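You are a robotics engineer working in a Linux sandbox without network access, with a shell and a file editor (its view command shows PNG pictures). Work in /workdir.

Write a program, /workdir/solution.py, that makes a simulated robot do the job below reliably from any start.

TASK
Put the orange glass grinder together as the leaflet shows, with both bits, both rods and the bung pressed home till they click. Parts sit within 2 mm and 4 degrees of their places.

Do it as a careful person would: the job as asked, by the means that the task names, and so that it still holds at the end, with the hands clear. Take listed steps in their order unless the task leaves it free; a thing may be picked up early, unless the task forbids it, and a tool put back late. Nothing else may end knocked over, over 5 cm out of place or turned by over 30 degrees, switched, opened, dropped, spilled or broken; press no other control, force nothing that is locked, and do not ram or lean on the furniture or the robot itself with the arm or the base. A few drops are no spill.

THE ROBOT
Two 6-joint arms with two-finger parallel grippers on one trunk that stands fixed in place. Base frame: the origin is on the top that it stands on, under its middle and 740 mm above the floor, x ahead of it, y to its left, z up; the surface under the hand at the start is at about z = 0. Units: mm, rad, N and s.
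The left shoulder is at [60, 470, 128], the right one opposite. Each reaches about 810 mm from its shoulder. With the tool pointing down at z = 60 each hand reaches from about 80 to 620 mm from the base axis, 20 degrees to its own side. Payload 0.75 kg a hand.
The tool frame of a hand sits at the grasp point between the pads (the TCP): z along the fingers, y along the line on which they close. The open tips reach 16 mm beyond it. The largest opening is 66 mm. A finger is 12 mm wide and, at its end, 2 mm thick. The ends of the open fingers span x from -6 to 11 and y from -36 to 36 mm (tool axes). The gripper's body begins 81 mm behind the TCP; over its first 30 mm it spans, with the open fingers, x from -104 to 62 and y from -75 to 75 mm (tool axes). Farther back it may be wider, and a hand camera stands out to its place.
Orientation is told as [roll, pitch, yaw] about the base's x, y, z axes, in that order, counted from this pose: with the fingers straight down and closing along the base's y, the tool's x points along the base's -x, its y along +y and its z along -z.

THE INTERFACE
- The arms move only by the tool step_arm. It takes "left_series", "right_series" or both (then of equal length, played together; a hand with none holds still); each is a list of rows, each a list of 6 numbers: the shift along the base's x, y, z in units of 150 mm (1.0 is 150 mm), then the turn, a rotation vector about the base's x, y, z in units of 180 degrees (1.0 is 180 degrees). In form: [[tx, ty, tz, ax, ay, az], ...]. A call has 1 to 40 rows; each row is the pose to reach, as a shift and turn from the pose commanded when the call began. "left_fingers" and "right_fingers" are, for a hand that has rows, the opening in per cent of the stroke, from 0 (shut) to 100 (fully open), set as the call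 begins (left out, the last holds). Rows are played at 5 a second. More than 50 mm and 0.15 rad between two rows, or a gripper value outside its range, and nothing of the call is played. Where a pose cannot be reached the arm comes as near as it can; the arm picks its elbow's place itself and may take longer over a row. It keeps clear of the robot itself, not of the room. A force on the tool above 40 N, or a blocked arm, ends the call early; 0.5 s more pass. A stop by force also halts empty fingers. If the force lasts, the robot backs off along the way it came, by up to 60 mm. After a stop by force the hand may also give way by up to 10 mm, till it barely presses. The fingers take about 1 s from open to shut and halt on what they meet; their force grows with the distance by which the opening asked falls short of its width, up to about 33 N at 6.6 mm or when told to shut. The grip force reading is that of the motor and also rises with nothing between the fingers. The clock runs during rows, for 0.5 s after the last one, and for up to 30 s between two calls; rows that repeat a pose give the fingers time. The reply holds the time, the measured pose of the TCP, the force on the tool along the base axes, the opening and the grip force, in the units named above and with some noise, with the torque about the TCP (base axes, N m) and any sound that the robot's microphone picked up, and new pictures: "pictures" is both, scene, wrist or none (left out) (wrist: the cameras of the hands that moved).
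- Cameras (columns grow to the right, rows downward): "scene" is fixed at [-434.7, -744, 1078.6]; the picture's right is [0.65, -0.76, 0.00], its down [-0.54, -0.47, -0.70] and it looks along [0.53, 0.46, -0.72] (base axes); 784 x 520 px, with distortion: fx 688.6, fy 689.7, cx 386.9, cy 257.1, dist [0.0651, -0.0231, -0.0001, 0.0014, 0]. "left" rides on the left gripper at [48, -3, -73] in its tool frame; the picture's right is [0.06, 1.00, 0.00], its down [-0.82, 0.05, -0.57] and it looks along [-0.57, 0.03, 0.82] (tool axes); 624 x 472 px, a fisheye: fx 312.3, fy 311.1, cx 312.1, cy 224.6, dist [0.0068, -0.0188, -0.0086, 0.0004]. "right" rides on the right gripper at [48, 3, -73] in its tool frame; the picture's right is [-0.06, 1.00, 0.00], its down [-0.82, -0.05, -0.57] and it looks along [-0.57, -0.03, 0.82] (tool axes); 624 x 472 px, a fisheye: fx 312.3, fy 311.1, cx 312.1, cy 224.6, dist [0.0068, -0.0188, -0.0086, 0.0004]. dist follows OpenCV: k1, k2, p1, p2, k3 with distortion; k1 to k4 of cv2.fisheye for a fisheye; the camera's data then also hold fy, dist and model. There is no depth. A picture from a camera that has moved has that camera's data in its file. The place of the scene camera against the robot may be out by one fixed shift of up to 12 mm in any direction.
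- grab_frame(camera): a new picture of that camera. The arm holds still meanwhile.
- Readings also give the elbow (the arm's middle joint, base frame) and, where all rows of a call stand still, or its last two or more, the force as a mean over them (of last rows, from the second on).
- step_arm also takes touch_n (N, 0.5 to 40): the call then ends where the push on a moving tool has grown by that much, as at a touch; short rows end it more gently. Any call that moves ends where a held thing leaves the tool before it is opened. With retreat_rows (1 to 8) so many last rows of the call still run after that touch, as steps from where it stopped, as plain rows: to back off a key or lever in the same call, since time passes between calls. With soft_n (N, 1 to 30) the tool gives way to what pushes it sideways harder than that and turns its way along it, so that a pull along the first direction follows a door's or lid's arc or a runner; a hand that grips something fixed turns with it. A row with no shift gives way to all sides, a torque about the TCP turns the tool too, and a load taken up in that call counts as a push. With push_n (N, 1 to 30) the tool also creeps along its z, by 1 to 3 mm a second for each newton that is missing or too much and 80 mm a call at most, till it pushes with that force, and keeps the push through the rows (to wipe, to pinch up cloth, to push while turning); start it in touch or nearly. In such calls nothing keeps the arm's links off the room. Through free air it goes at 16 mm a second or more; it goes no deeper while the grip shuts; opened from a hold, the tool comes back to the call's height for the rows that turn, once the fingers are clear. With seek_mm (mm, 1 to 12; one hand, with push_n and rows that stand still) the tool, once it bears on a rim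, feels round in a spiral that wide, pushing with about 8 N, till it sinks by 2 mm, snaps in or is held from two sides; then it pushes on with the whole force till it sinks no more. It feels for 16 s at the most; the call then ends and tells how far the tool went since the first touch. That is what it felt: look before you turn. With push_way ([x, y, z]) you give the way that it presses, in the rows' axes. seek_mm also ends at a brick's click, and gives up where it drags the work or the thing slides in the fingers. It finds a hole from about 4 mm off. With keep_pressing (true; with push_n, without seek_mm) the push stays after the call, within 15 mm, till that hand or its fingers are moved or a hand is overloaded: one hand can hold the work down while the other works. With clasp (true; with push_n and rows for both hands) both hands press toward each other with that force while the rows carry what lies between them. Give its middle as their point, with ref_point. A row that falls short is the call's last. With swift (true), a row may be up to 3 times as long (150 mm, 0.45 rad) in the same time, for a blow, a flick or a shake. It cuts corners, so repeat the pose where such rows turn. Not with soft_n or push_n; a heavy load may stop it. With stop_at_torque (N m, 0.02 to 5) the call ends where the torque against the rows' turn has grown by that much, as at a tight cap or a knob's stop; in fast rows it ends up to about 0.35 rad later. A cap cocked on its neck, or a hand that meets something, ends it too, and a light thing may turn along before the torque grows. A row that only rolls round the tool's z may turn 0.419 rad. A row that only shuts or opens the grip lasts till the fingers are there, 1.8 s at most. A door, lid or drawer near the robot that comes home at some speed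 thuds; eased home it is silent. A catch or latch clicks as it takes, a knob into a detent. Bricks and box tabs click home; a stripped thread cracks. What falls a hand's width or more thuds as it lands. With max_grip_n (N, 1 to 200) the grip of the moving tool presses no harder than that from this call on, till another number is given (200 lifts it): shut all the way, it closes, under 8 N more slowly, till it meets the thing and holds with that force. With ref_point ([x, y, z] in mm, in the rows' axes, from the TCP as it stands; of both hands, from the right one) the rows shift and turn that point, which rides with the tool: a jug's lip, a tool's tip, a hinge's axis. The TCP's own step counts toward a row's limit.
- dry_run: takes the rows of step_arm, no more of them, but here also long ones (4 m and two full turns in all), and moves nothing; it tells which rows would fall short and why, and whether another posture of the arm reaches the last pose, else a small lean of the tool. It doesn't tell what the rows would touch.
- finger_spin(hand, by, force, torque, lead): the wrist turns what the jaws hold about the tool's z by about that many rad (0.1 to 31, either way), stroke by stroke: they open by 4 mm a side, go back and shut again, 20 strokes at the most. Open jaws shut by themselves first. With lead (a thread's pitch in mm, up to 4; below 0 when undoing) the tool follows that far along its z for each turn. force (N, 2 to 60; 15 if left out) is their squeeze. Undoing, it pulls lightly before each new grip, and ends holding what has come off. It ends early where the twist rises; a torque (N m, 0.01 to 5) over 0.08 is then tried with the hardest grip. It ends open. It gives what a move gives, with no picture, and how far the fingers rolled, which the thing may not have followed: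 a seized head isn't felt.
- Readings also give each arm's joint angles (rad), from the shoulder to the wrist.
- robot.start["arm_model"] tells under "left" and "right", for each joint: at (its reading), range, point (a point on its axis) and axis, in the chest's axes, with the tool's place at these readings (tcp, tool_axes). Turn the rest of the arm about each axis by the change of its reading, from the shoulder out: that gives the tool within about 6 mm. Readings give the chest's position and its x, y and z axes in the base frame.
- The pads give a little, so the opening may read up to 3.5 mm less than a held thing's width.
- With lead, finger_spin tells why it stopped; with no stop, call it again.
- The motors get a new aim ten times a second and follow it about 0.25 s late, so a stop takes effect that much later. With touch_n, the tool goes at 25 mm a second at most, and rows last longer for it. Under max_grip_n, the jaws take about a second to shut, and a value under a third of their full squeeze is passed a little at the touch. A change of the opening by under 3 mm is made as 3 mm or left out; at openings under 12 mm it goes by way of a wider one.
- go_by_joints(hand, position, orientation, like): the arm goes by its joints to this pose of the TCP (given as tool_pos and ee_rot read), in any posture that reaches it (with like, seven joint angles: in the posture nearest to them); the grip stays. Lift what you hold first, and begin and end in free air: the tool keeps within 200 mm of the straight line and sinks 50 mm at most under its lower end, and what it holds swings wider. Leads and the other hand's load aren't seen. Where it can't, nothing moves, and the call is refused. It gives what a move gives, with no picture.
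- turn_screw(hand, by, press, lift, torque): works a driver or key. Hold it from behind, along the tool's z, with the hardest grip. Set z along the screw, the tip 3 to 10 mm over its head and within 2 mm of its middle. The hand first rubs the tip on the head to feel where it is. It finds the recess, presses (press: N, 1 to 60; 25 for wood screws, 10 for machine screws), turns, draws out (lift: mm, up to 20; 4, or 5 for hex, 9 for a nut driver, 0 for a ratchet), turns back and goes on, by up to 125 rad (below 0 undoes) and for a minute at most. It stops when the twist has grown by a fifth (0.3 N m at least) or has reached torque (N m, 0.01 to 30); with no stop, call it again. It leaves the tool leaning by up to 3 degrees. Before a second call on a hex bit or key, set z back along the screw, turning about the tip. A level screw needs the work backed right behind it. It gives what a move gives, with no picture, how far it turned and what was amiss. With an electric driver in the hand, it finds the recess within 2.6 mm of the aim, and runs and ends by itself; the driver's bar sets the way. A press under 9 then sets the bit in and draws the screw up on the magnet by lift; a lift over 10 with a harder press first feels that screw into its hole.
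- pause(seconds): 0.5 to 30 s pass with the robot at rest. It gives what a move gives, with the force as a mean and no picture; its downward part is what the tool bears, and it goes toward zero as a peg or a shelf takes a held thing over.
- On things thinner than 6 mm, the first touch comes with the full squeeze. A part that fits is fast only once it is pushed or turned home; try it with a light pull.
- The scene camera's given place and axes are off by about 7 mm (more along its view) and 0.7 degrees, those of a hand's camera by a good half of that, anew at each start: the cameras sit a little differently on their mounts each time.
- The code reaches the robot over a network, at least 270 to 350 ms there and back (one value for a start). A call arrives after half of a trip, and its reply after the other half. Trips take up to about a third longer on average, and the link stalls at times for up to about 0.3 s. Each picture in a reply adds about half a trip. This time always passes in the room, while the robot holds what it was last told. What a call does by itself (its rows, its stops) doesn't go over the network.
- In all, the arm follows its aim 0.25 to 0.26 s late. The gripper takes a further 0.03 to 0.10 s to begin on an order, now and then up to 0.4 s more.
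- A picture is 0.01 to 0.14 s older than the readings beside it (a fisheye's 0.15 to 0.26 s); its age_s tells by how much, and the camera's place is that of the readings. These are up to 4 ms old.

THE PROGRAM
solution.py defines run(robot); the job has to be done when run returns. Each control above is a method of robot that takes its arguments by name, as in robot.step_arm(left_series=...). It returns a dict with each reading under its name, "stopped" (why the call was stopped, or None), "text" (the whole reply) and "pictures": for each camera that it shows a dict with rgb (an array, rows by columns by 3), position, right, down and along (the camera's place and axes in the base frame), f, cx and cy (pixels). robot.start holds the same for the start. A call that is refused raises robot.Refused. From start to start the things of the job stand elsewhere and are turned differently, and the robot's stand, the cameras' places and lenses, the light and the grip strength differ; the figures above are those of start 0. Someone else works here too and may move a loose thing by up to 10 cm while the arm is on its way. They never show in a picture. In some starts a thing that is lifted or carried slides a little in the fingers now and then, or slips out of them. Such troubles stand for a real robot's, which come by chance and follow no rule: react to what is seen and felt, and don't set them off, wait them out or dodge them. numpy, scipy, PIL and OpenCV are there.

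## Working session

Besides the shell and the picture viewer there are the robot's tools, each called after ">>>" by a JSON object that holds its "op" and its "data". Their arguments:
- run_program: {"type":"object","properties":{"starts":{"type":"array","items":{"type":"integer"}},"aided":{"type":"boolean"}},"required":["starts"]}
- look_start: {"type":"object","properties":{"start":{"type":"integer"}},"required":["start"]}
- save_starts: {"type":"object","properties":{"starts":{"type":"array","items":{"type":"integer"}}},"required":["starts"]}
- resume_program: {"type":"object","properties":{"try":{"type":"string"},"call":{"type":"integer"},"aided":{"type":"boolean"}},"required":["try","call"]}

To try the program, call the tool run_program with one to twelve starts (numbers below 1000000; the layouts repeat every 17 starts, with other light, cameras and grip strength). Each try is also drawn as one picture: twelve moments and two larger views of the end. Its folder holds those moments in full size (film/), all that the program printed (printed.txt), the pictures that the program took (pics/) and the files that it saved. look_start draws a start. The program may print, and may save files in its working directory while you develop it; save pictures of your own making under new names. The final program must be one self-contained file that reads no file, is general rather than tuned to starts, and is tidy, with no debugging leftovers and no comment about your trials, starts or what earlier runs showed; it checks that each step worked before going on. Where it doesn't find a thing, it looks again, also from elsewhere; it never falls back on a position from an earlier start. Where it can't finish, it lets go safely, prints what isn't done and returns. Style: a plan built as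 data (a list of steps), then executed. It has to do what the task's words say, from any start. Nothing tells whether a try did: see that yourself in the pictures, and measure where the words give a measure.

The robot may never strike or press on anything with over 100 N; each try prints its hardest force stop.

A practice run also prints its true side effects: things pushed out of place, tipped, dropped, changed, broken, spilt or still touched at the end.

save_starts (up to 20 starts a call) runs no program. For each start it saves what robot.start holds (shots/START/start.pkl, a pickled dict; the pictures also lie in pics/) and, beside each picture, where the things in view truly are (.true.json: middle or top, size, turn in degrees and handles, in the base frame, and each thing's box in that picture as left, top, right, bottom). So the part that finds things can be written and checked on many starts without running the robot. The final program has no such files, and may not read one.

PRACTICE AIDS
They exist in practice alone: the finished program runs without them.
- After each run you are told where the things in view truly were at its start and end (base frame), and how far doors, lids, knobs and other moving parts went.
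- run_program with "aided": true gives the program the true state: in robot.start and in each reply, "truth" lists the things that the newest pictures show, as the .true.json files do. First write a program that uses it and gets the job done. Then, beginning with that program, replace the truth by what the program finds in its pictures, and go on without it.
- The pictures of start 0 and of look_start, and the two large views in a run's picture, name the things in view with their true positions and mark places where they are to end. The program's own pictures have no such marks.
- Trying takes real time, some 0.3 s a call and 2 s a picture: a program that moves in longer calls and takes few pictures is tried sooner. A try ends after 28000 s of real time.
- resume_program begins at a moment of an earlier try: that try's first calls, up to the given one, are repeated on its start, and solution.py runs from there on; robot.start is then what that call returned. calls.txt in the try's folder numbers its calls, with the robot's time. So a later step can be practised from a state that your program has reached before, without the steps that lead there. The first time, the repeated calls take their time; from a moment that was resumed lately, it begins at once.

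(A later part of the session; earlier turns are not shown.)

```bash
cd /workdir/dev; wc -l p??_*.py; cat mk.sh; cat p00_head.py p40_arm.py
```

```text
    72 p00_head.py
   154 p10_shape.py
   171 p15_parts.py
   264 p20_picture.py
    42 p30_hand.py
   157 p40_arm.py
   123 p50_belief.py
   234 p55_view.py
   111 p60_room.py
   258 p70_rig.py
    98 p75_grips.py
   347 p80_job.py
  2031 total
#!/bin/bash
cd /workdir/dev; cat p[0-9][0-9]_*.py "$@" > /workdir/solution.py
import collections
import functools
import itertools
import re

import cv2
import numpy as np
from scipy.ndimage import gaussian_filter1d
from scipy.spatial.transform import Rotation

DEG = np.pi / 180
EX, EY, EZ = np.eye(3)
HANDS = ("left", "right")


# ------------------------------------------------------------------ geometry

def turn(vector):
    """Rotation matrix of a rotation vector."""
    return cv2.Rodrigues(np.asarray(vector, float))[0]


def frame(position=(0, 0, 0), rotation=None):
    T = np.eye(4)
    T[:3, 3] = position
    if rotation is not None:
        T[:3, :3] = rotation
    return T


def inverse(T):
    return frame(-T[:3, :3].T @ T[:3, 3], T[:3, :3].T)


def apply(T, points):
    return np.asarray(points, float) @ T[:3, :3].T + T[:3, 3]


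def nudge(T, d):
    """T shifted by d[:3] and turned by d[3:], both in its own axes."""
    return T @ frame(d[:3], turn(d[3:]))


def offset(A, B):
    """The d for which nudge(A, d) is B."""
    T = inverse(A) @ B
    return np.r_[T[:3, 3], Rotation.from_matrix(T[:3, :3]).as_rotvec()]


def skew(v):
    return np.array([[0, -v[2], v[1]], [v[2], 0, -v[0]], [-v[1], v[0], 0.0]])


def riding(T):
    """Matrix that turns a nudge of a frame into the nudge of a frame riding on it at T."""
    R = T[:3, :3].T
    return np.block([[R, -R @ skew(T[:3, 3])], [np.zeros((3, 3)), R]])


def unit(v):
    v = np.asarray(v, float)
    return v / np.maximum(np.linalg.norm(v, axis=-1, keepdims=True), 1e-12)


def angle_between(a, b):
    return float(np.arccos(np.clip(unit(a) @ unit(b), -1, 1)))


def spread(*sigmas):
    """Covariance of a pose from three sigmas in mm and three in degrees."""
    return np.diag(np.square(np.array(sigmas) * [1, 1, 1, DEG, DEG, DEG]))



# ------------------------------------------------------------------ the arms

UPPER_ARM, FOREARM, HAND = np.array([59.55, 0, 300.0]), 300.0, 199.75
TOOL_AXES = np.array([[0, 0, 1], [0, 1, 0], [-1, 0, 0.0]])
LOW = np.array([-3.05, -1.81, -1.33, -3.05, 0.0, -3.05])
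HIGH = np.array([3.05, 1.22, 1.53, 3.05, 2.19, 3.05])
MM_PER_RAD = np.array([450, 500, 400, 200, 200, 100.0])
STIFFNESS = np.array([150, 200, 310, 80, 125, 40.0]) * 1000  # N mm / rad
DOWN = np.diag([-1.0, 1, -1])


def about(axis, angles):
    """Rotation matrices about the x, y or z axis (0, 1, 2) for an array of angles."""
    R = np.zeros(np.shape(angles) + (3, 3))
    i, j = (axis + 1) % 3, (axis + 2) % 3
    R[..., axis, axis] = 1
    R[..., i, i] = R[..., j, j] = np.cos(angles)
    R[..., j, i] = np.sin(angles)
    R[..., i, j] = -np.sin(angles)
    return R


def links(q):
    """Elbow, wrist and tool frame, counted from the shoulder, for one or many sets of joint angles."""
    upper = about(2, q[..., 0]) @ about(1, q[..., 1])
    lower = upper @ about(1, q[..., 2])
    hand = lower @ about(0, q[..., 3]) @ about(1, q[..., 4]) @ about(0, q[..., 5])
    elbow = upper @ UPPER_ARM
    wrist = elbow + FOREARM * lower[..., 0]
    T = np.zeros(q.shape[:-1] + (4, 4))
    T[..., :3, :3], T[..., :3, 3], T[..., 3, 3] = hand @ TOOL_AXES, wrist + HAND * hand[..., 0], 1
    return elbow, wrist, T


def forward(q):
    return links(q)[2]


def backward(T):
    """Joint angles for tool frames counted from the shoulder; out of reach, the arm is stretched."""
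    wrist = T[..., :3, 3] - HAND * T[..., :3, 2]
    far, upper = np.linalg.norm(wrist, axis=-1), np.linalg.norm(UPPER_ARM)
    rise = np.arcsin(wrist[..., 2] / far)
    at_shoulder = np.arccos(np.clip((upper ** 2 + far ** 2 - FOREARM ** 2) / (2 * upper * far), -1, 1))
    at_wrist = np.arccos(np.clip((FOREARM ** 2 + far ** 2 - upper ** 2) / (2 * FOREARM * far), -1, 1))
    waist = np.arctan2(wrist[..., 1], wrist[..., 0])
    shoulder = np.arctan2(UPPER_ARM[2], UPPER_ARM[0]) - rise - at_shoulder
    R = about(1, rise - at_wrist) @ about(2, -waist) @ T[..., :3, :3] @ TOOL_AXES.T
    return np.stack([waist, shoulder, at_wrist - rise - shoulder, np.arctan2(R[..., 1, 0], -R[..., 2, 0]),
                     np.arccos(np.clip(R[..., 0, 0], -1, 1)), np.arctan2(R[..., 0, 1], R[..., 0, 2])], -1)


def jacobian(q):
    """The nudge of the tool for a turn of each joint."""
    T = inverse(forward(q)) @ forward(q + 1e-6 * np.eye(6))
    return np.c_[T[:, :3, 3], T[:, 2, 1], T[:, 0, 2], T[:, 1, 0]].T / 1e-6


def over(waist, reach, height, lean=0):
    """Joint angles with the tool at that reach and height, leaning outward by so many degrees."""
    return backward(frame(rotation=turn(EZ * waist * DEG)) @ frame((reach, 0, height - 128), turn(-EY * lean * DEG) @ DOWN))


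def dead_band(q):
    """How far each joint sags from its aim, and by how much more the aim must lead it before it turns."""
    reach = np.hypot(*links(q)[1][:2])
    return np.array([0, 0.053 * reach, 6.5, 0, 0, 0]) * 1e-3, np.array([3, 6 + 0.032 * reach, 3, 3.5, 4.5, 3.5]) * 1e-3


class Arm:
    """One arm in its own joint angles: where they are and what they are told."""

    WORTH_TURNING_BACK = np.array([1, 5, 3, 2, 2, 2]) * 1e-3

    def __init__(self, robot, name):
        self.robot, self.name = robot, name
        self.side = 1 if name == "left" else -1
        self.shoulder = frame(np.add(robot.start["arm_model"][name]["point"][1], robot.start["chest position"]))
        self.bias, self.clicks = np.zeros(6), 0
        self.read(robot.start)
        self.lose_aim()

    def read(self, reply):
        self.reply = reply
        rotation = Rotation.from_euler("xyz", reply[self.name + "_ee_rot"]).as_matrix() @ DOWN
        self.joints = backward(inverse(self.shoulder) @ frame(reply[self.name + "_tool_pos"], rotation))
        self.opening = reply[self.name + "_grip_width"]
        self.force = np.array(reply[self.name + "_force"])
        self.clicks += bool(re.search("heard:.*(snap|click)", reply.get("text", "")))

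    def lose_aim(self):
        """After the robot has moved the aim by itself, it can only be guessed."""
        self.aim, self.aim_known = self.joints - dead_band(self.joints)[0] + self.bias, False

    def regain_aim(self):
        """Sets an unknown aim outright to where the arm stands."""
        if not self.aim_known:
            self.bias = np.zeros(6)
            self.lose_aim()
            T = self.shoulder @ forward(self.aim)
            try:
                self.read(self.robot.go_by_joints(hand=self.name, position=T[:3, 3].tolist(), like=list(self.reply[self.name + "_joint angles"]),
                                                  orientation=Rotation.from_matrix(T[:3, :3] @ DOWN).as_euler("xyz").tolist()))
                self.aim_known = True
            except self.robot.Refused:
                pass

    def lead(self, path):
        """Aims that take the joints along the path in spite of their friction, and which way each is driven last."""
        aims, anchor, aim, driven = [], self.joints, self.aim, np.zeros(6)
        for q in path:
            sag, play = dead_band(q)
            way = np.sign(q - anchor)
            back = way * (aim - anchor + sag - self.bias) < 0
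            moved = np.abs(q - anchor) > np.where(back, self.WORTH_TURNING_BACK, 0.0007)
            aim = np.where(moved, q - sag + self.bias + way * play, aim)
            anchor, driven = np.where(moved, q, anchor), np.where(moved, way, driven)
            aims.append(aim)
        return np.array(aims), driven

    def send(self, aims, opening=None, **options):
        """Plays the aims, with rows put in where they lie too far apart; tells why it stopped early."""
        rows = [self.aim]
        for aim in aims:
            d = offset(forward(rows[-1]), forward(aim))
            n = int(max(np.linalg.norm(d[:3]) / 46, np.linalg.norm(d[3:]) / 0.14)) + 1
            rows += list(np.linspace(rows[-1], aim, n + 1)[1:])
        rows = np.array(rows[1:])
        if opening is not None:
            options[self.name + "_fingers"] = float(np.clip(opening / 0.66, 0, 100))
        while len(rows):
            start, T = forward(self.aim), forward(rows[:40])
            turns = Rotation.from_matrix(T[:, :3, :3] @ start[:3, :3].T).as_rotvec()
            n = int(np.argmax(np.r_[np.linalg.norm(turns, axis=1), 4] > 2.9))
            series = np.c_[(T[:, :3, 3] - start[:3, 3]) / 150, turns / np.pi][:n]
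            self.read(self.robot.step_arm(**{self.name + "_series": series.tolist()}, **options))
            self.aim, rows = rows[n - 1], rows[n:]
            astray = "out of reach" in self.reply["text"] or np.abs(self.aim - self.joints).max() > 0.16
            if self.reply["stopped"] or astray or "push_n" in options:
                self.lose_aim()
                return self.reply["stopped"] or ("the arm fell short of its way" if astray else None)
        return None

    def follow(self, path, **options):
        """Moves through free air along the path of joint angles, and learns from where the joints come to rest."""
        before = self.joints
        aims, driven = self.lead(path)
        stopped = self.send(np.vstack([aims, aims[-1], aims[-1]]), **options)
        if not stopped:
            sag, play = dead_band(self.joints)
            miss = self.aim - self.joints + sag - driven * play - self.bias
            turned = (driven != 0) & (np.abs(self.joints - before) > 0.004)
            stuck = (driven != 0) & (miss * driven > 0)
            self.bias += np.where(turned | stuck, [0.4, 0.8, 0.6, 0.4, 0.4, 0.4] * miss, 0)
        return stopped
```

```bash
cd /workdir/dev; cat p80_job.py
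```

```text
# ------------------------------------------------------------------ the job

# A part goes onto another thing at a seat, straight down from `rise` above it. On the way it can catch at the
# heights `rims`, and is then worked in in its own `way`. From within `short` of the seat, a loose part settles
# by itself, and a push fit is pressed till it clicks.
Step = collections.namedtuple("Step", "part onto seat rise rims short way")
PLAN = [
    Step("pan", "base", (0, -15, TOP), 86, (52.5, 21.5, 6), 3.4, "stir"),
    Step("grid", "pan", (0, 0, LEDGE), 68, (33.5, 6.3), 3.4, "stir"),
    Step("bung", "grid", (36, -40, PLATE - 7), 45, (7,), 4, "press"),
    Step("sponge", "grid", (0, 37.5, 3.6 - LEDGE), 58, (22,), 11, "peck"),
    Step("large bit", "base", (*SHAFT, TOP + 22), 66, (30.5,), 13, "press"),
    Step("small bit", "base", (*SHAFT, TOP + 44.3), 56, (8.2,), 5, "press"),
    Step("first rod", "base", (SOCKET_X, SOCKET_Y, TOP - 14), 70, (14,), 7, "press"),
    Step("second rod", "base", (-SOCKET_X, SOCKET_Y, TOP - 14), 70, (14,), 7, "press"),
    Step("shield", "base", (0, SOCKET_Y, TOP + 10), 86, (51,), 11, "stir"),
]
ATTEMPTS = 10
DOWNWARD = [0, 0, -1]


def seat_of(rig, step):
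    return rig.belief.where(step.onto) @ frame(step.seat)


def off_seat(rig, step):
    """How far the part is from its seat: sideways, upward at its highest corner, and turned from the nearest of its like turns."""
    T, kind = inverse(seat_of(rig, step)) @ rig.belief.where(step.part), KINDS[step.part]
    turned = min(np.linalg.norm(offset(T, spin)[3:]) for spin in GRIPS[step.part].turns) if kind.repeats else angle_between(T[:3, 2], EZ)
    return np.hypot(*T[:2, 3]), T[2, 3] + np.abs(T[2, :2]) @ kind.size[:2] / 2, turned / DEG


def search_for(rig, names):
    """Looks for those of the things that haven't been seen yet, and tells which are still missing."""
    unseen = {"stand" if name in ON_STAND else name for name in names} - set(rig.belief.things())
    return rig.survey(unseen) if unseen else []


def check_hold(rig, hand, name, marks):
    """Looks at the held thing and the marks, and tells whether one of the marks was seen."""
    b = rig.belief
    if rig.arms[hand].opening < GRIPS[name].narrowest:
        raise Trouble("it slipped out of the fingers")
    b.loosen(name, spread(0.15, 0.05, 0.15, 0.1, 0.2, 0.1), b.where(hand, name) @ PAD)
    seen = rig.look(hand, marks + [name]).seen
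    if name not in seen or marks and marks[0] not in seen: print("      only", seen)  #D
    return any(mark in seen for mark in marks)


def pick_up(rig, name, carry, rise):
    """Comes down on the thing by sight, takes hold and lifts it."""
    b, hand, grips = rig.belief, carry.hand, GRIPS[name]

    def goal():
        return b.where(name) @ carry.grip

    def look():
        if name not in rig.look(hand, [name]).seen:
            raise Trouble("lost sight of it on the way down")

    rig.go(hand, b.joints_for(hand, raised(goal(), rise)), grips.opening)
    rig.close_in(hand, hand, goal, rise, 20, look)
    if not any(rig.lower(hand, hand, raised(goal(), 3), 1.5) for _ in range(2)):
        raise Trouble("the fingers met something")
    look()
    rig.lower(hand, hand, goal(), 0.6)
    print("   grasp", np.round(rig.miss(hand, goal()), 2))  #D
    rig.hold(hand, 8, opening=0, max_grip_n=grips.force)
    if not grips.narrowest < rig.arms[hand].opening < grips.width + 2.5:
        rig.hold(hand, 6, opening=grips.opening)
        raise Trouble("the fingers missed it")
    b.hang(name, hand)
    rig.widths[hand], pad = grips.width, carry.grip @ PAD
    b.loosen(name, spread(0.3, 2, 0.3, 2, 0.7, 3), pad)
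    pinch = np.diag(1 / np.square([np.inf, 0.15, np.inf, 0.4 * DEG, np.inf, 0.4 * DEG]))
    b.observe(name, hand, inverse(carry.grip), riding(pad).T @ pinch @ riding(pad))
    rig.lift(hand, rise)
    b.loosen(hand, b.BEND)
    check_hold(rig, hand, name, [])


def fetch(rig, step):
    """Takes a close look at the part and picks it up with the hand that suits best."""
    b, name, hand = rig.belief, step.part, None
    for missing in search_for(rig, (name, step.onto)):
        raise Trouble(f"can't find the {missing}")
    carry = plan_carry(rig, name, seat_of(rig, step), step.rise)
    for _ in range(3):
        if hand is None or carry.hand not in (hand, None):
            hand = carry.hand or rig.nearer_hand(b.where(name)[:3, 3])
            rig.locate(hand, name, b.joints_for(hand, b.where(name) @ carry.grip) if carry.hand else None)
            carry = plan_carry(rig, name, seat_of(rig, step), step.rise, hand)
            if carry.hand: print(name, carry.hand, round(carry.cost, 2), "tilt", round(np.degrees(np.arcsin(carry.grip[2, 0]))), "at", (carry.grip @ PAD)[:3, 3].round(), carry.stopover is not None)  #D
    if np.isinf(carry.cost):
        raise Trouble("no way to take hold of it")
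    rig.park(but=carry.hand)
    pick_up(rig, name, carry, step.rise)


def let_go(rig, hand, name, parent, rise):
    """Opens the fingers and lifts them clear."""
    b = rig.belief
    rig.hold(hand, 6, opening=GRIPS[name].opening)
    b.hang(name, parent)
    b.loosen(name, spread(0.7, 0.7, 1, 1, 1, 1))
    rig.lift(hand, rise)


def set_down(rig, name, carry, rise):
    """Stands the held thing on the table."""
    b, hand, pose = rig.belief, carry.hand, carry.stopover @ carry.spin
    rig.go(hand, b.joints_for(hand, raised(pose, 40) @ b.where(hand, name)))
    rig.close_in(hand, name, lambda: pose, 40, 3, lambda: check_hold(rig, hand, name, []))
    rig.lower(hand, name, raised(pose, -20))
    rig.ease(hand)
    let_go(rig, hand, name, None, rise)


def circles(radii, twist=0.0):
    """Shifts that go round in eighths of a turn at these radii, with a twist to and fro."""
    angles = np.arange(len(radii)) * np.pi / 4
    return radii[:, None] * np.c_[np.cos(angles), np.sin(angles), twist * np.sin(1.5 * angles)]


class Fitting:
    """One go at getting a held part into its seat."""

    def __init__(self, rig, step, carry):
        self.rig, self.step, self.hand, self.spin = rig, step, carry.hand, carry.spin
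        self.clicks = rig.arms[self.hand].clicks
        self.marks = [name for name in ("base", "grid") if name == "base" or name in rig.belief.seated] + ["pan"] * (step.onto == "pan")

    def goal(self, height=0):
        return raised(seat_of(self.rig, self.step) @ self.spin, height)

    def look(self):
        return check_hold(self.rig, self.hand, self.step.part, self.marks)

    def clicked(self):
        return self.rig.arms[self.hand].clicks > self.clicks

    def line_up(self):
        """Makes sure that the seat is still where it was, and brings the part over it."""
        rig, step, hand = self.rig, self.step, self.hand

        def above():
            return self.goal(step.rise) @ rig.belief.where(hand, step.part)

        rig.belief.shake()
        rig.go(hand, rig.vantage(hand, step.onto, above()))
        if not self.look():
            print("   mark not seen")  #D
            rig.locate(hand, "base")
        rig.go(hand, rig.belief.joints_for(hand, above()))
        self.come_close(step.rise)

    def come_close(self, height):
        self.rig.close_in(self.hand, self.step.part, self.goal, height, self.step.rims[0] + 11, self.look)

    def let_down(self):
        """Centres the part anew over each rim, and lowers it till something bears it."""
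        lower = functools.partial(self.rig.lower, self.hand, self.step.part)
        for rim in self.step.rims:
            if not lower(self.goal(rim + 5), 1.0):
                return
            self.look()
            lower(self.goal(rim + 2.5), 0.45)
            print("   rim", rim, np.round(self.rig.miss(self.step.part, self.goal(rim)), 2))  #D
            if not lower(self.goal(rim - 4), np.inf):
                return
        self.look()
        if self.rig.miss(self.step.part, self.goal())[1] < self.step.rims[-1] - 1:
            lower(self.goal(-8))

    def height(self):
        """Takes the strain off the part and tells how high it stands above its seat."""
        felt = np.round(off_seat(self.rig, self.step), 1), self.rig.arms[self.hand].force  #D
        self.rig.ease(self.hand)
        if not self.clicked():
            self.look()
        sideways, height, turned = off_seat(self.rig, self.step)
        print("   felt", *felt, "seen", np.round((sideways, height, turned), 1), "CLICK" * self.clicked())  #D
        if not self.clicked() and (sideways > 5 or turned > 10 or height < -5):
            raise Trouble("it went askew")
        return height

    def stir(self):
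        """Where a loose part has caught, moves it round in ever wider spirals under a light push."""
        spiral, lowest, stuck = circles(np.r_[np.linspace(0.3, 1, 20), np.linspace(0.8, 0, 6)], 0.004), np.inf, 0
        while (height := self.height()) > self.step.short:
            lowest, stuck = min(lowest, height), stuck + 1 if height > lowest - 4 else 0
            if stuck > 2:
                return False
            print("   stir", stuck)  #D
            self.rig.play(self.hand, self.rig.steps(self.hand, self.step.part, (4, 6, 9)[stuck] * spiral), push_n=3, push_way=DOWNWARD)
        return True

    def peck(self):
        """A soft part clings where it has caught, so it is lifted off and let down anew."""
        for _ in range(3):
            if self.height() < self.step.short:
                return True
            print("   peck")  #D
            self.rig.lift(self.hand, 28)
            self.come_close(self.step.rims[0] + 28)
            self.let_down()
        return self.height() < self.step.short

    def press(self):
        """Feels for the way in where the part has caught, and pushes it home till it clicks."""
        height = self.height()
        for size in (3, 4, 5):
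            if not self.clicked() and height > self.step.short:
                print("   seek", size)  #D
                self.rig.hold(self.hand, 3, push_n=10, push_way=DOWNWARD, seek_mm=size)
                height = self.height()
            if not self.clicked() and height < self.step.short + 4:
                self.bear_down()
                height = self.height()
        return self.clicked()

    def bear_down(self):
        """Pushes straight down ever harder, rocking the part a little and keeping the grip right over the seat."""
        rig, b, hand, part = self.rig, self.rig.belief, self.hand, self.step.part
        rocking, lowest = circles(np.r_[np.full(8, 1.3), 0, 0]), rig.miss(part, self.goal())[1] + 1
        for _ in range(7):
            grip, height = EZ * (b.where(hand, part) @ PAD)[2, 3], rig.miss(part, self.goal())[1]
            error = np.clip(apply(self.goal(), grip) - apply(b.where(part), grip), -2, 2) * (1, 1, 0)
            stopped = rig.play(hand, rig.steps(hand, part, rocking + 0.8 * error, np.clip(lowest - height, 0, 8), push=4))
            print("   push", 4 * _ + 4, np.round(error[:2], 1), round(height, 1), "->", np.round(off_seat(rig, self.step), 1), rig.arms[hand].force)  #D
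            if stopped or self.clicked():
                return
            lowest = min(lowest, height)
            b.loosen(hand, b.BEND / 4)
            self.look()


def sits(rig, step, hand):
    """Whether the part is seen on its seat: from where the hand is, or else from better places."""
    b, name, used = rig.belief, step.part, []
    for limit in (1.5, 2.0, 2.6):
        if used:
            b.loosen(name, spread(1, 1, 1, 1.5, 1.5, 1.5))
            q = rig.viewpoint(hand, name, 140, used[-1], used)
            rig.go(hand, used[-1] if q is None else q, 66)
        used.append(rig.arms[hand].joints)
        seen = name in rig.look(hand, ["base", name]).seen
        sideways, height, turned = off_seat(rig, step)
        print("   after", seen, np.round(off_seat(rig, step), 2))  #D
        if seen and max(0.9 * sideways, 0.7 * abs(height), 0.6 * turned) < limit:
            return True
    return False


def put_in(rig, step, carry):
    """Takes the held part to its seat, works it in, lets go and checks the outcome."""
    b, fitting = rig.belief, Fitting(rig, step, carry)
    fitting.line_up()
    fitting.let_down()
    if not getattr(fitting, step.way)():
        raise Trouble("it didn't go in")
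    let_go(rig, carry.hand, step.part, step.onto, min(step.rise, 60))
    if not fitting.clicked() and not sits(rig, step, carry.hand):
        raise Trouble("it doesn't sit right")
    b.seated[step.part] = frame(step.seat)
    b.shake()


def back_off(rig):
    """After trouble: notes what has fallen out of the fingers, and lifts the hands clear."""
    b = rig.belief
    for hand, arm in rig.arms.items():
        name = rig.held(hand)
        if name:
            rig.hold(hand, 3)
        if name and arm.opening < GRIPS[name].narrowest:
            T = level(b.where(name), np.eye(4))
            b.place(name, T, None, lying(T, 30, 30))
        for _ in range(4):
            if rig.room(hand).clearance(arm.joints[None], rig.spheres(hand))[0] < 15:
                rig.lift(hand, 30)


def do_step(rig, step):
    """Gets one part to its seat. Where something goes wrong it tries anew, and shuns the posture in which it did."""
    name, tries = step.part, 0
    rig.shunned = {hand: [] for hand in HANDS}
    for attempt in range(ATTEMPTS):
        try:
            if attempt:
                back_off(rig)
            if not rig.holder(name):
                fetch(rig, step)
                tries = 0
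            carry = plan_carry(rig, name, seat_of(rig, step) if tries < 3 else None, step.rise)
            if np.isinf(carry.cost):
                raise Trouble("no way to put it down")
            if carry.stopover is not None:
                set_down(rig, name, carry, step.rise)
                continue
            tries += 1
            put_in(rig, step, carry)
            return True
        except Trouble as trouble:
            print(f"{name}: {trouble}")
            for hand, arm in rig.arms.items():
                if np.abs(arm.joints - PARKED).max() > 0.1:
                    rig.shunned[hand].append(arm.joints)
    return False


def finish(rig):
    """Puts down whatever is still held, and takes the hands clear."""
    for _ in range(3):
        try:
            back_off(rig)
            for name in filter(None, map(rig.held, HANDS)):
                carry = plan_carry(rig, name, None, 50)
                if np.isfinite(carry.cost):
                    set_down(rig, name, carry, 50)
            return rig.park()
        except Trouble as trouble:
            print(f"clearing away: {trouble}")


def look_round(rig):
    """Finds what is on the table, and takes a close look at the motor base."""
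    for _ in range(3):
        try:
            missing = search_for(rig, KINDS)
            if "base" not in missing:
                rig.locate(rig.nearer_hand(rig.belief.where("base")[:3, 3]), "base")
            if not missing:
                return
        except Trouble as trouble:
            print(f"looking round: {trouble}")


def run(robot):
    rig, todo = Rig(robot), list(PLAN)
    look_round(rig)
    while todo and do_step(rig, todo[0]):
        todo.pop(0)
    finish(rig)
    print("not done: " + ", ".join(step.part for step in todo) if todo else "the grinder is put together")
```

```bash
cd /workdir/dev; cat p70_rig.py p75_grips.py
```

```text
# ------------------------------------------------------------------ moving and looking

PARKED = over(0, 230, 320)
LOOKOUTS = [(40, 200, 0), (55, 400, 0), (95, 200, 0), (10, 400, 0), (35, 350, 20), (-15, 200, 0), (75, 330, 0)]  # waist, reach, lean


class Trouble(Exception):
    """Something went otherwise than meant."""


def raised(T, height):
    return frame(EZ * height) @ T


class Rig:
    """The arms and their cameras, with all that is believed about the table."""

    def __init__(self, robot):
        self.robot, self.arms = robot, {hand: Arm(robot, hand) for hand in HANDS}
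        self.belief = Belief(self.arms.values())
        self.table, self.shunned = {hand: [] for hand in HANDS}, {hand: [] for hand in HANDS}
        self.widths, self.pictures, self.twists = {}, {}, itertools.cycle((0, 0.5, -0.5))
        for hand, arm in self.arms.items():
            mount = camera_mount([Picture(robot.start["pictures"][hand])], arm.side, arm.opening)
            self.belief.place(hand + " camera", mount, hand, spread(0.3, 0.3, 0.3, 0.2, 0.2, 0.2))

    def held(self, hand):
        return next((name for name in self.belief.things() if self.belief.parent[name] == hand), None)

    def holder(self, name):
        parent = self.belief.parent.get(name)
        return parent if parent in HANDS else None

    @staticmethod
    def nearer_hand(spot):
        return HANDS[int(spot[1] < 0)]

    def room(self, hand, but=(), extra=(), alone=False):
        """What the hand has to keep clear of; if alone, the other arm counts as parked."""
        other = HANDS[hand == "left"]
        elbow, wrist, T = self.belief.links_at(other, PARKED if alone else self.arms[other].joints)
        balls = [(*p, 55) for p in np.linspace(elbow, wrist, 5)] + [(*apply(T, (-20, 0, -125)), 115), (*apply(T, (0, 0, -35)), 62)]
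        things = [(KINDS[name].shape, self.belief.where(name)) for name in self.belief.things()
                  if name not in but and name != self.held(hand)]
        return Room(self.belief, hand, things + list(extra), np.array(balls))

    def spheres(self, hand, opening=0):
        """The hand and what it holds, as spheres in the tool's axes."""
        spheres, name = hand_spheres(max(opening, self.arms[hand].opening)), self.held(hand)
        if name:
            body = body_spheres(KINDS[name].shape)
            spheres = np.vstack([spheres, np.c_[apply(self.belief.where(name, hand), body[:, :3]), body[:, 3]]])
        return spheres

    def follow(self, hand, path, **options):
        """Moves along the path of joint angles."""
        self.arms[hand].regain_aim()
        stopped = self.arms[hand].follow(path, **options)
        self.belief.track(self.arms[hand])
        if stopped:
            raise Trouble(stopped)

    def play(self, hand, steps, **options):
        """Plays small steps of the joints from the present aim, while the fingers or the robot's own pressing do their work."""
        arm = self.arms[hand]
        stopped = arm.send(arm.aim + steps, **options)
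        self.belief.track(arm)
        return stopped

    def hold(self, hand, rows, **options):
        return self.play(hand, np.zeros((rows, 6)), **options)

    def ease(self, hand):
        """Takes the strain off the joints, so that the hand neither presses nor springs away when it lets go."""
        self.arms[hand].lose_aim()
        self.arms[hand].regain_aim()
        self.belief.track(self.arms[hand])
        self.belief.loosen(hand, self.belief.BEND / 2)

    def go(self, hand, goal, opening=None):
        """Travels through free air to these joint angles."""
        if np.abs(goal - self.arms[hand].joints).max() > 0.04:
            path = self.room(hand).route(self.arms[hand].joints, goal, self.spheres(hand, opening or 0))
            if path is None:
                raise Trouble(f"the {hand} arm has no free way")
            self.follow(hand, paced(path, 30 if self.held(hand) else 42), opening=opening)
        elif opening is not None:
            self.hold(hand, 4, opening=opening)

    def slide(self, hand, name, pose, pace=6.0):
        """Moves the hand, or what it holds, straight to a pose at so many mm a row."""
        start = self.belief.where(name)
        d = offset(start, pose)
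        rows = int(max(np.linalg.norm(d[:3]), 100 * np.linalg.norm(d[3:])) / pace) + 1
        poses = np.array([nudge(start, share * d) for share in np.r_[np.arange(1, rows) / (rows - 0.6), 1]])
        path = self.belief.joints_for(hand, poses @ self.belief.where(hand, name))
        if np.any((path < LOW) | (path > HIGH)) or np.abs(np.diff(np.vstack([self.arms[hand].joints, path]), axis=0)).max() > 0.4:
            raise Trouble(f"the {hand} arm can't go straight there")
        self.follow(hand, path)

    def lift(self, hand, height):
        self.slide(hand, hand, raised(self.belief.where(hand), height))

    def miss(self, name, pose):
        """How far the frame is from a pose: sideways and upward in mm, and turned in degrees."""
        T = self.belief.where(name)
        return np.linalg.norm((T - pose)[:2, 3]), (T - pose)[2, 3], np.linalg.norm(offset(T, pose)[3:]) / DEG

    def steps(self, hand, name, shifts, drop=0.0, push=0.0):
        """Turns of the aim that shift the frame by (x, y, turn about z), let it down by so many mm and make it press
        straight down with so many N more. The shoulder and the elbow stick most, so they have no part in the shift."""
        b, fine = self.belief, [0, 3, 4, 5]
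        rates = np.kron(np.eye(2), b.where(name)[:3, :3]) @ riding(b.where(name, hand)) @ jacobian(self.arms[hand].joints)
        weights = np.array([1, 1, 0.3, 30, 30, KINDS[name].size.max() / 2 if name in KINDS and KINDS[name].repeats else 10])
        steer = np.zeros((6, 6))
        steer[fine] = np.linalg.pinv(weights[:, None] * rates[:, fine], rcond=0.005) * weights
        return shifts @ steer[:, [0, 1, 5]].T + np.linalg.solve(rates, -drop * np.eye(6)[2]) - push * rates[2] / STIFFNESS

    def lower(self, hand, name, pose, within=None):
        """After a move downward: lets the hand, or what it holds, on down to a pose in small steps, steering
        it to within so many mm if that is asked. Tells whether it got there before something bore it."""
        lost = waits = 0
        while lost < (0.5 if self.arms[hand].force[2] > 9 else 4.5):
            sideways, height, _ = self.miss(name, pose)
            if height < 1 and (within is None or sideways < within or waits > 5):
                return True
            T = self.belief.where(name)
            error = (np.kron(np.eye(2), T[:3, :3]) @ offset(T, pose))[[0, 1, 5]]
            drop = 0 if height < 1 else min(height, np.clip(height / 4, 2.5, 7))
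            step = self.steps(hand, name, np.clip(0.75 * error, (-2, -2, -0.01), (2, 2, 0.01)) * (within is not None), drop)
            stopped = self.play(hand, np.array([step, step]))
            if stopped:
                raise Trouble(stopped)
            lost, waits = max(0, lost + 0.7 * drop - (height - self.miss(name, pose)[1])), waits + (drop == 0)
        return False

    def close_in(self, hand, name, goal, top, last, look):
        """From the top height over a goal, comes down by sight till the hand, or what it holds, stands true at the last."""
        look()
        for start in ((top + last) / 2, last + 14, last + 14):
            for height in (start, last):
                fall = self.miss(name, raised(goal(), height))[1]
                self.slide(hand, name, raised(goal(), height))
                look()
            sideways, height, turned = self.miss(name, raised(goal(), last))
            print("   close", name, np.round((fall, sideways, height, turned), 2))  #D
            if fall > 4 and sideways < 3.5 and height > -5 and turned < 1.5:
                break

    def view(self, hand):
        """A new picture, with its colours set right by those of the table."""
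        data = self.robot.grab_frame(camera=hand)["pictures"][hand]
        if len(self.table[hand]) < 4:
            rgb = np.asarray(data["rgb"], float).reshape(-1, 3)[::7]
            self.table[hand].append(rgb[(rgb[:, 1] > 1.2 * rgb[:, 0] + 3) & (rgb[:, 2] > 1.15 * rgb[:, 0])])
        picture = Picture(data, COLOURS["table"][:3] / np.median(np.vstack(self.table[hand]), 0))
        opening = self.widths[hand] if self.held(hand) else self.arms[hand].opening
        mask_fingers(picture, self.belief.pose[hand + " camera"], opening)
        self.pictures[hand] = picture
        return View(self.belief, hand, picture)

    def look(self, hand, wanted=()):
        """Takes a picture and learns from the wanted things and from the large ones near by."""
        view = self.view(hand)
        marks = [name for name in ("base", "grid", "pan", "stand") if name in self.belief.things() and name not in wanted]
        view.seen = [name for name in marks + list(wanted) if view.follow(name, 0.01 if name in wanted else 0.3)]
        return view

    def survey(self, wanted):
        """Looks over the table from ever more places till the wanted things are found anew, and then closely
        at the spots that might be them. Tells what is still missing."""
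        missing, hints, twist = [name for name in KINDS if name in wanted], [], next(self.twists) * np.eye(6)[5]

        def scan(hand, q):
            self.go(hand, q, None if self.held(hand) else 66)
            view = self.look(hand)
            missing[:] = [name for name in missing if not view.find(name)]
            return view.hints

        self.park()
        for (waist, reach, lean), (hand, arm) in itertools.product(LOOKOUTS, self.arms.items()):
            if missing:
                hints += scan(hand, over(-arm.side * waist, reach, 320, lean) + twist)
                if reach > 250:
                    self.go(hand, PARKED)
        visited = []
        for _, name, spot in sorted(hints, key=lambda hint: -hint[0]):
            if name in missing and len(visited) < 6 and all(np.linalg.norm(spot - other) > 50 for other in visited):
                hand = self.nearer_hand(spot)
                self.park(but=hand)
                q = self.viewpoint(hand, name, 170, PARKED, [], spot)
                if q is not None:
                    visited.append(spot)
                    scan(hand, q)
        self.park()
        return missing

    def park(self, but=None):
        for hand in HANDS:
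            if hand != but:
                self.go(hand, PARKED)

    def viewpoint(self, hand, name, distance, near, used, spot=None):
        """Joint angles with a free view of the thing, or of the spot where it might be; near to some and unlike those used."""
        b, room = self.belief, self.room(hand)
        spot, mount = apply(b.where(name), KINDS[name].middle) if spot is None else spot, b.pose[hand + " camera"]
        aimed = inverse(frame(apply(mount, (distance + 0.6 * KINDS[name].size.max()) * np.array([0, -0.27, 0.96]))))
        tools = np.array([frame(spot, turn(EZ * heading * DEG) @ turn(-EY * lean * DEG) @ DOWN) @ aimed
                          for heading, lean in itertools.product(range(0, 360, 15), (0, 15, 30, 45))])
        q, eyes = b.joints_for(hand, tools), (tools @ mount)[:, :3, 3]
        cost = strain(q) + 0.3 * np.abs(q - near).sum(1) + np.abs(tools[:, 2, 2] + 0.96)
        cost += np.where(room.clearance(q, self.spheres(hand, 66)) > 25, 0, np.inf)
        between = eyes[:, None] + np.linspace(0, 0.9, 16)[:, None] * (spot - eyes)[:, None]
        cost += 0.5 * np.maximum(0, 8 - self.room(hand, [name] + b.riders(name)).gaps(between, 0).min(1))
        for other in used:
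            cost += 3 * np.exp(-np.sum((q - other) ** 2, 1))
        return q[cost.argmin()] if np.isfinite(cost.min()) else None

    def vantage(self, hand, name, tool):
        """Joint angles that put the tool as near that pose as gives a fair view of the thing past what the hand holds."""
        b, held, rated = self.belief, self.held(hand), []
        shifts = np.array(list(itertools.product(range(-120, 121, 30), range(-120, 121, 30), (0, 40))))
        tools = np.array([frame(shift) @ tool for shift in shifts])
        q = b.joints_for(hand, tools)
        costs = np.linalg.norm(shifts, axis=1) / 200 + 0.2 * strain(q)
        costs += np.where(self.room(hand).clearance(q, self.spheres(hand)) > np.where(shifts.any(1), 15, -np.inf), 0, np.inf)
        for i in np.argsort(costs):
            if rated and costs[i] >= min(rated)[0]:
                break
            back = inverse(tools[i] @ b.pose[hand + " camera"])
            load = [(KINDS[held].shape, b.where(held, hand + " camera"))]
            share = Patch(self.pictures[hand], KINDS[name].shape, back @ b.where(name), load).rate()[2]
            rated.append((costs[i] + 3 * max(0, 0.4 - share), i))
        return q[min(rated)[1]]

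    def locate(self, hand, name, near=None):
        """Takes a close look at the thing, from near these joint angles; if it is no longer there, looks for it from elsewhere."""
        self.park(but=hand)
        b, used, near = self.belief, [], self.arms[hand].joints if near is None else near
        for attempt, distance in enumerate((150, 190, 280, 170, 230)):
            under = b.parent[name]
            if attempt == 3 and self.survey([under if under == "stand" else name]):
                raise Trouble(f"can't find the {name}")
            q = self.viewpoint(hand, name, distance, near, used)
            if q is None:
                continue
            used.append(q)
            self.go(hand, q, None if self.held(hand) else 66)
            before, view = b.where(name), self.look(hand, [name] if under else [])
            found = name in view.seen if under else view.find(name) or name in view.seen
            if found or under and (view.find(under) and view.follow(name, 0.01) or view.find(name)):
                if distance < 200 and np.linalg.norm((b.where(name) - before)[:3, 3]) < 40:
                    return
                used = []
        if used:
            raise Trouble(f"can't get a close look at the {name}")


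# ------------------------------------------------------------------ choosing how to take hold

class Grips:
    """The ways to hold a thing, as tool poses in its axes: one row for each way, one column for
    each turn of the thing that leaves it looking the same."""

    def __init__(self, kind, width, spots, headings, best_tilt=0, force=200):
        self.width, self.force, self.opening = width, force, min(width + 15, 66)
        self.turns = np.array([frame(rotation=turn(EZ * a)) for a in np.linspace(0, 2 * np.pi, kind.repeats or 24, endpoint=False)])
        ways = list(itertools.product(spots, headings, np.arange(-60, 61, 7.5)))
        self.tools = np.array([self.turns @ frame(spot[:3], turn(EZ * heading * DEG) @ turn(EY * tilt * DEG) @ DOWN) @ inverse(PAD)
                               for spot, heading, tilt in ways])
        self.cost = np.array([spot[3] + 0.8 * ((tilt - best_tilt) / 45) ** 2 + 0.02 * bool(best_tilt) * max(0, tilt + 8) for spot, _, tilt in ways])
        self.narrowest = max(width - 5, 0.4 * width)


# Spots are x, y, z and how much worse they hold than the best one. A tilt below zero shows the camera a thing's side.
GRIPS = {
    "pan": Grips(KINDS["pan"], 2.75, [(0, 66.5, 14, 0), (0, -66.5, 14, 0)], (0, 180)),
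    "grid": Grips(KINDS["grid"], 3.2, [(61.2, 0, 14, 0), (-61.2, 0, 14, 0)], (90, 270)),
    "bung": Grips(KINDS["bung"], 22, [(0, 0, 14.5, 0), (0, 0, 16.5, 0.3)], (0,), -10, force=18),
    "sponge": Grips(KINDS["sponge"], 26, [(0, 0, 36, 0)], (90,), force=10),
    "large bit": Grips(KINDS["large bit"], 19, [(0, 0, 13, 0), (0, 0, 16, 0.1)], (0,), -10),
    "small bit": Grips(KINDS["small bit"], 14, [(0, 0, 7.5, 0), (0, 0, 9.5, 0.2)], (0,), -10),
    "first rod": Grips(ROD, 10, [(0, 0, 33, 0), (0, 0, 48, 0.3), (0, 0, 64, 0.6)], (0,), -20),
    "shield": Grips(KINDS["shield"], 5, [(0, 0, 93, 0), (25, 0, 93, 0.3), (-25, 0, 93, 0.3)], (0,)),
}
GRIPS["second rod"] = GRIPS["first rod"]


def grip_costs(rig, hand, name, pose, tools, rise):
    """For each of these ways to hold the thing at that pose and to rise from there: its cost and its best turn."""
    b, grips, tools = rig.belief, GRIPS[name], pose @ tools
    low, high = b.joints_for(hand, tools), b.joints_for(hand, raised(tools, rise))
    cost = np.maximum(strain(low), strain(high)) + np.where(np.abs(high - low).max(-1) < 1.0, 0, np.inf)
    for q in rig.shunned[hand]:
        cost += 0.1 + 0.4 * np.exp(-4 * np.sum((low - q) ** 2, -1))
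    able = np.isfinite(cost) & (tools[..., 2, 2] < -0.4)
    cost[~able] = np.inf
    if able.any():
        spheres, room = hand_spheres(grips.opening), rig.room(hand, [name], [(KINDS[name].shape, pose)], alone=True)
        stages = [low[able] + share * (high - low)[able] for share in (0, 0.15, 0.5)]
        near, far = (np.min([room.clearance(q, spheres[part]) for q in stages], 0) for part in (spheres[:, 2] > -10, spheres[:, 2] <= -10))
        near = np.minimum(near, rig.room(hand, [name], alone=True).clearance(low[able], pad_edges(grips.width)))
        cost[able] += 0.1 * np.maximum(0, 3.5 - near) ** 2 + 0.04 * np.maximum(0, 5 - far) ** 2 + 3 * np.maximum(0, 0.5 - np.minimum(near, far))
        cost[able] += np.where(np.minimum(near, far) > -3, 0, np.inf)
    return cost.min(1), cost.argmin(1)


# A hand holds a thing with that grip and takes it to a stopover on the table or, if there is none, to its seat;
# there it has that spin about its own axis.
Carry = collections.namedtuple("Carry", "cost hand grip spin stopover")


def best_carry(rig, name, start, goal, rise, stopover=False, favoured=None):
    """The best carry from one pose to another; with no start, that of the hand which holds the thing now."""
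    grips, carries = GRIPS[name], []
    for hand in [rig.holder(name)] if start is None else HANDS:
        if start is None:
            tools, costs, first = (grips.turns @ rig.belief.where(hand, name))[None], 0, [0]
        else:
            costs, first = grip_costs(rig, hand, name, start, grips.tools, rise)
            able = np.isfinite(costs)
            tools, costs, first = grips.tools[able], (costs + grips.cost - 0.3 * (hand == favoured))[able], first[able]
        if len(tools):
            more, last = grip_costs(rig, hand, name, goal, tools, rise)
            way = np.argmin(costs + more)
            grip = tools[way, first[way]]
            carries.append(Carry((costs + more)[way], hand, grip, tools[way, last[way]] @ inverse(grip), goal if stopover else None))
    return min(carries, key=lambda carry: carry.cost, default=Carry(np.inf, *[None] * 4))


def stopovers(rig, name):
    """Poses in which the thing could be set down on free spots of the table, upright or on its side."""
    kind, chosen = KINDS[name], []
    spots = np.array(list(itertools.product(range(80, 461, 20), range(-400, 401, 20), [10.0])))
    free = np.min([shape.distance(apply(back, spots)) for shape, back, *_ in rig.room("left", [name]).things], 0)
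    free -= np.linalg.norm(kind.size[:2]) / 2
    for i in np.argsort(np.hypot(spots[:, 0] - 200, spots[:, 1]) - 3 * np.minimum(free, 70)):
        if free[i] > 20 and len(chosen) < 5 and all(np.linalg.norm(spots[i] - spot) > 110 for spot in chosen):
            chosen.append(spots[i])
    overturned = rig.belief.where(name)[2, 2] < -0.5
    for spot, yaw in itertools.product(chosen, np.arange(0, 360 / kind.repeats, 30) if kind.repeats else np.arange(0, 360, 45 if overturned else 360)):
        yield frame(spot * (1, 1, 0), turn(EZ * yaw * DEG)) @ (resting(kind.shape, EX, 90) if overturned else np.eye(4))


def plan_carry(rig, name, seat, rise, favoured=None):
    """How to get the thing to its seat: with one grip if that goes well, or else by way of the table.
    With no seat, it is to be set down. The cost is infinite where there is no way."""
    start = None if rig.holder(name) else rig.belief.where(name)
    best = Carry(np.inf, *[None] * 4) if seat is None else best_carry(rig, name, start, seat, rise, False, favoured)
    for pose in stopovers(rig, name) if best.cost > (5 if start is None else 3.5) else ():
        first = best_carry(rig, name, start, raised(pose, 10 * (start is None)), rise, True, favoured)
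        if first.cost + 1.5 < best.cost:
            onward = 0 if seat is None else min(20, best_carry(rig, name, pose, seat, rise).cost)
            best = min(best, first._replace(cost=first.cost + 1.5 + onward), key=lambda carry: carry.cost)
    return best
```

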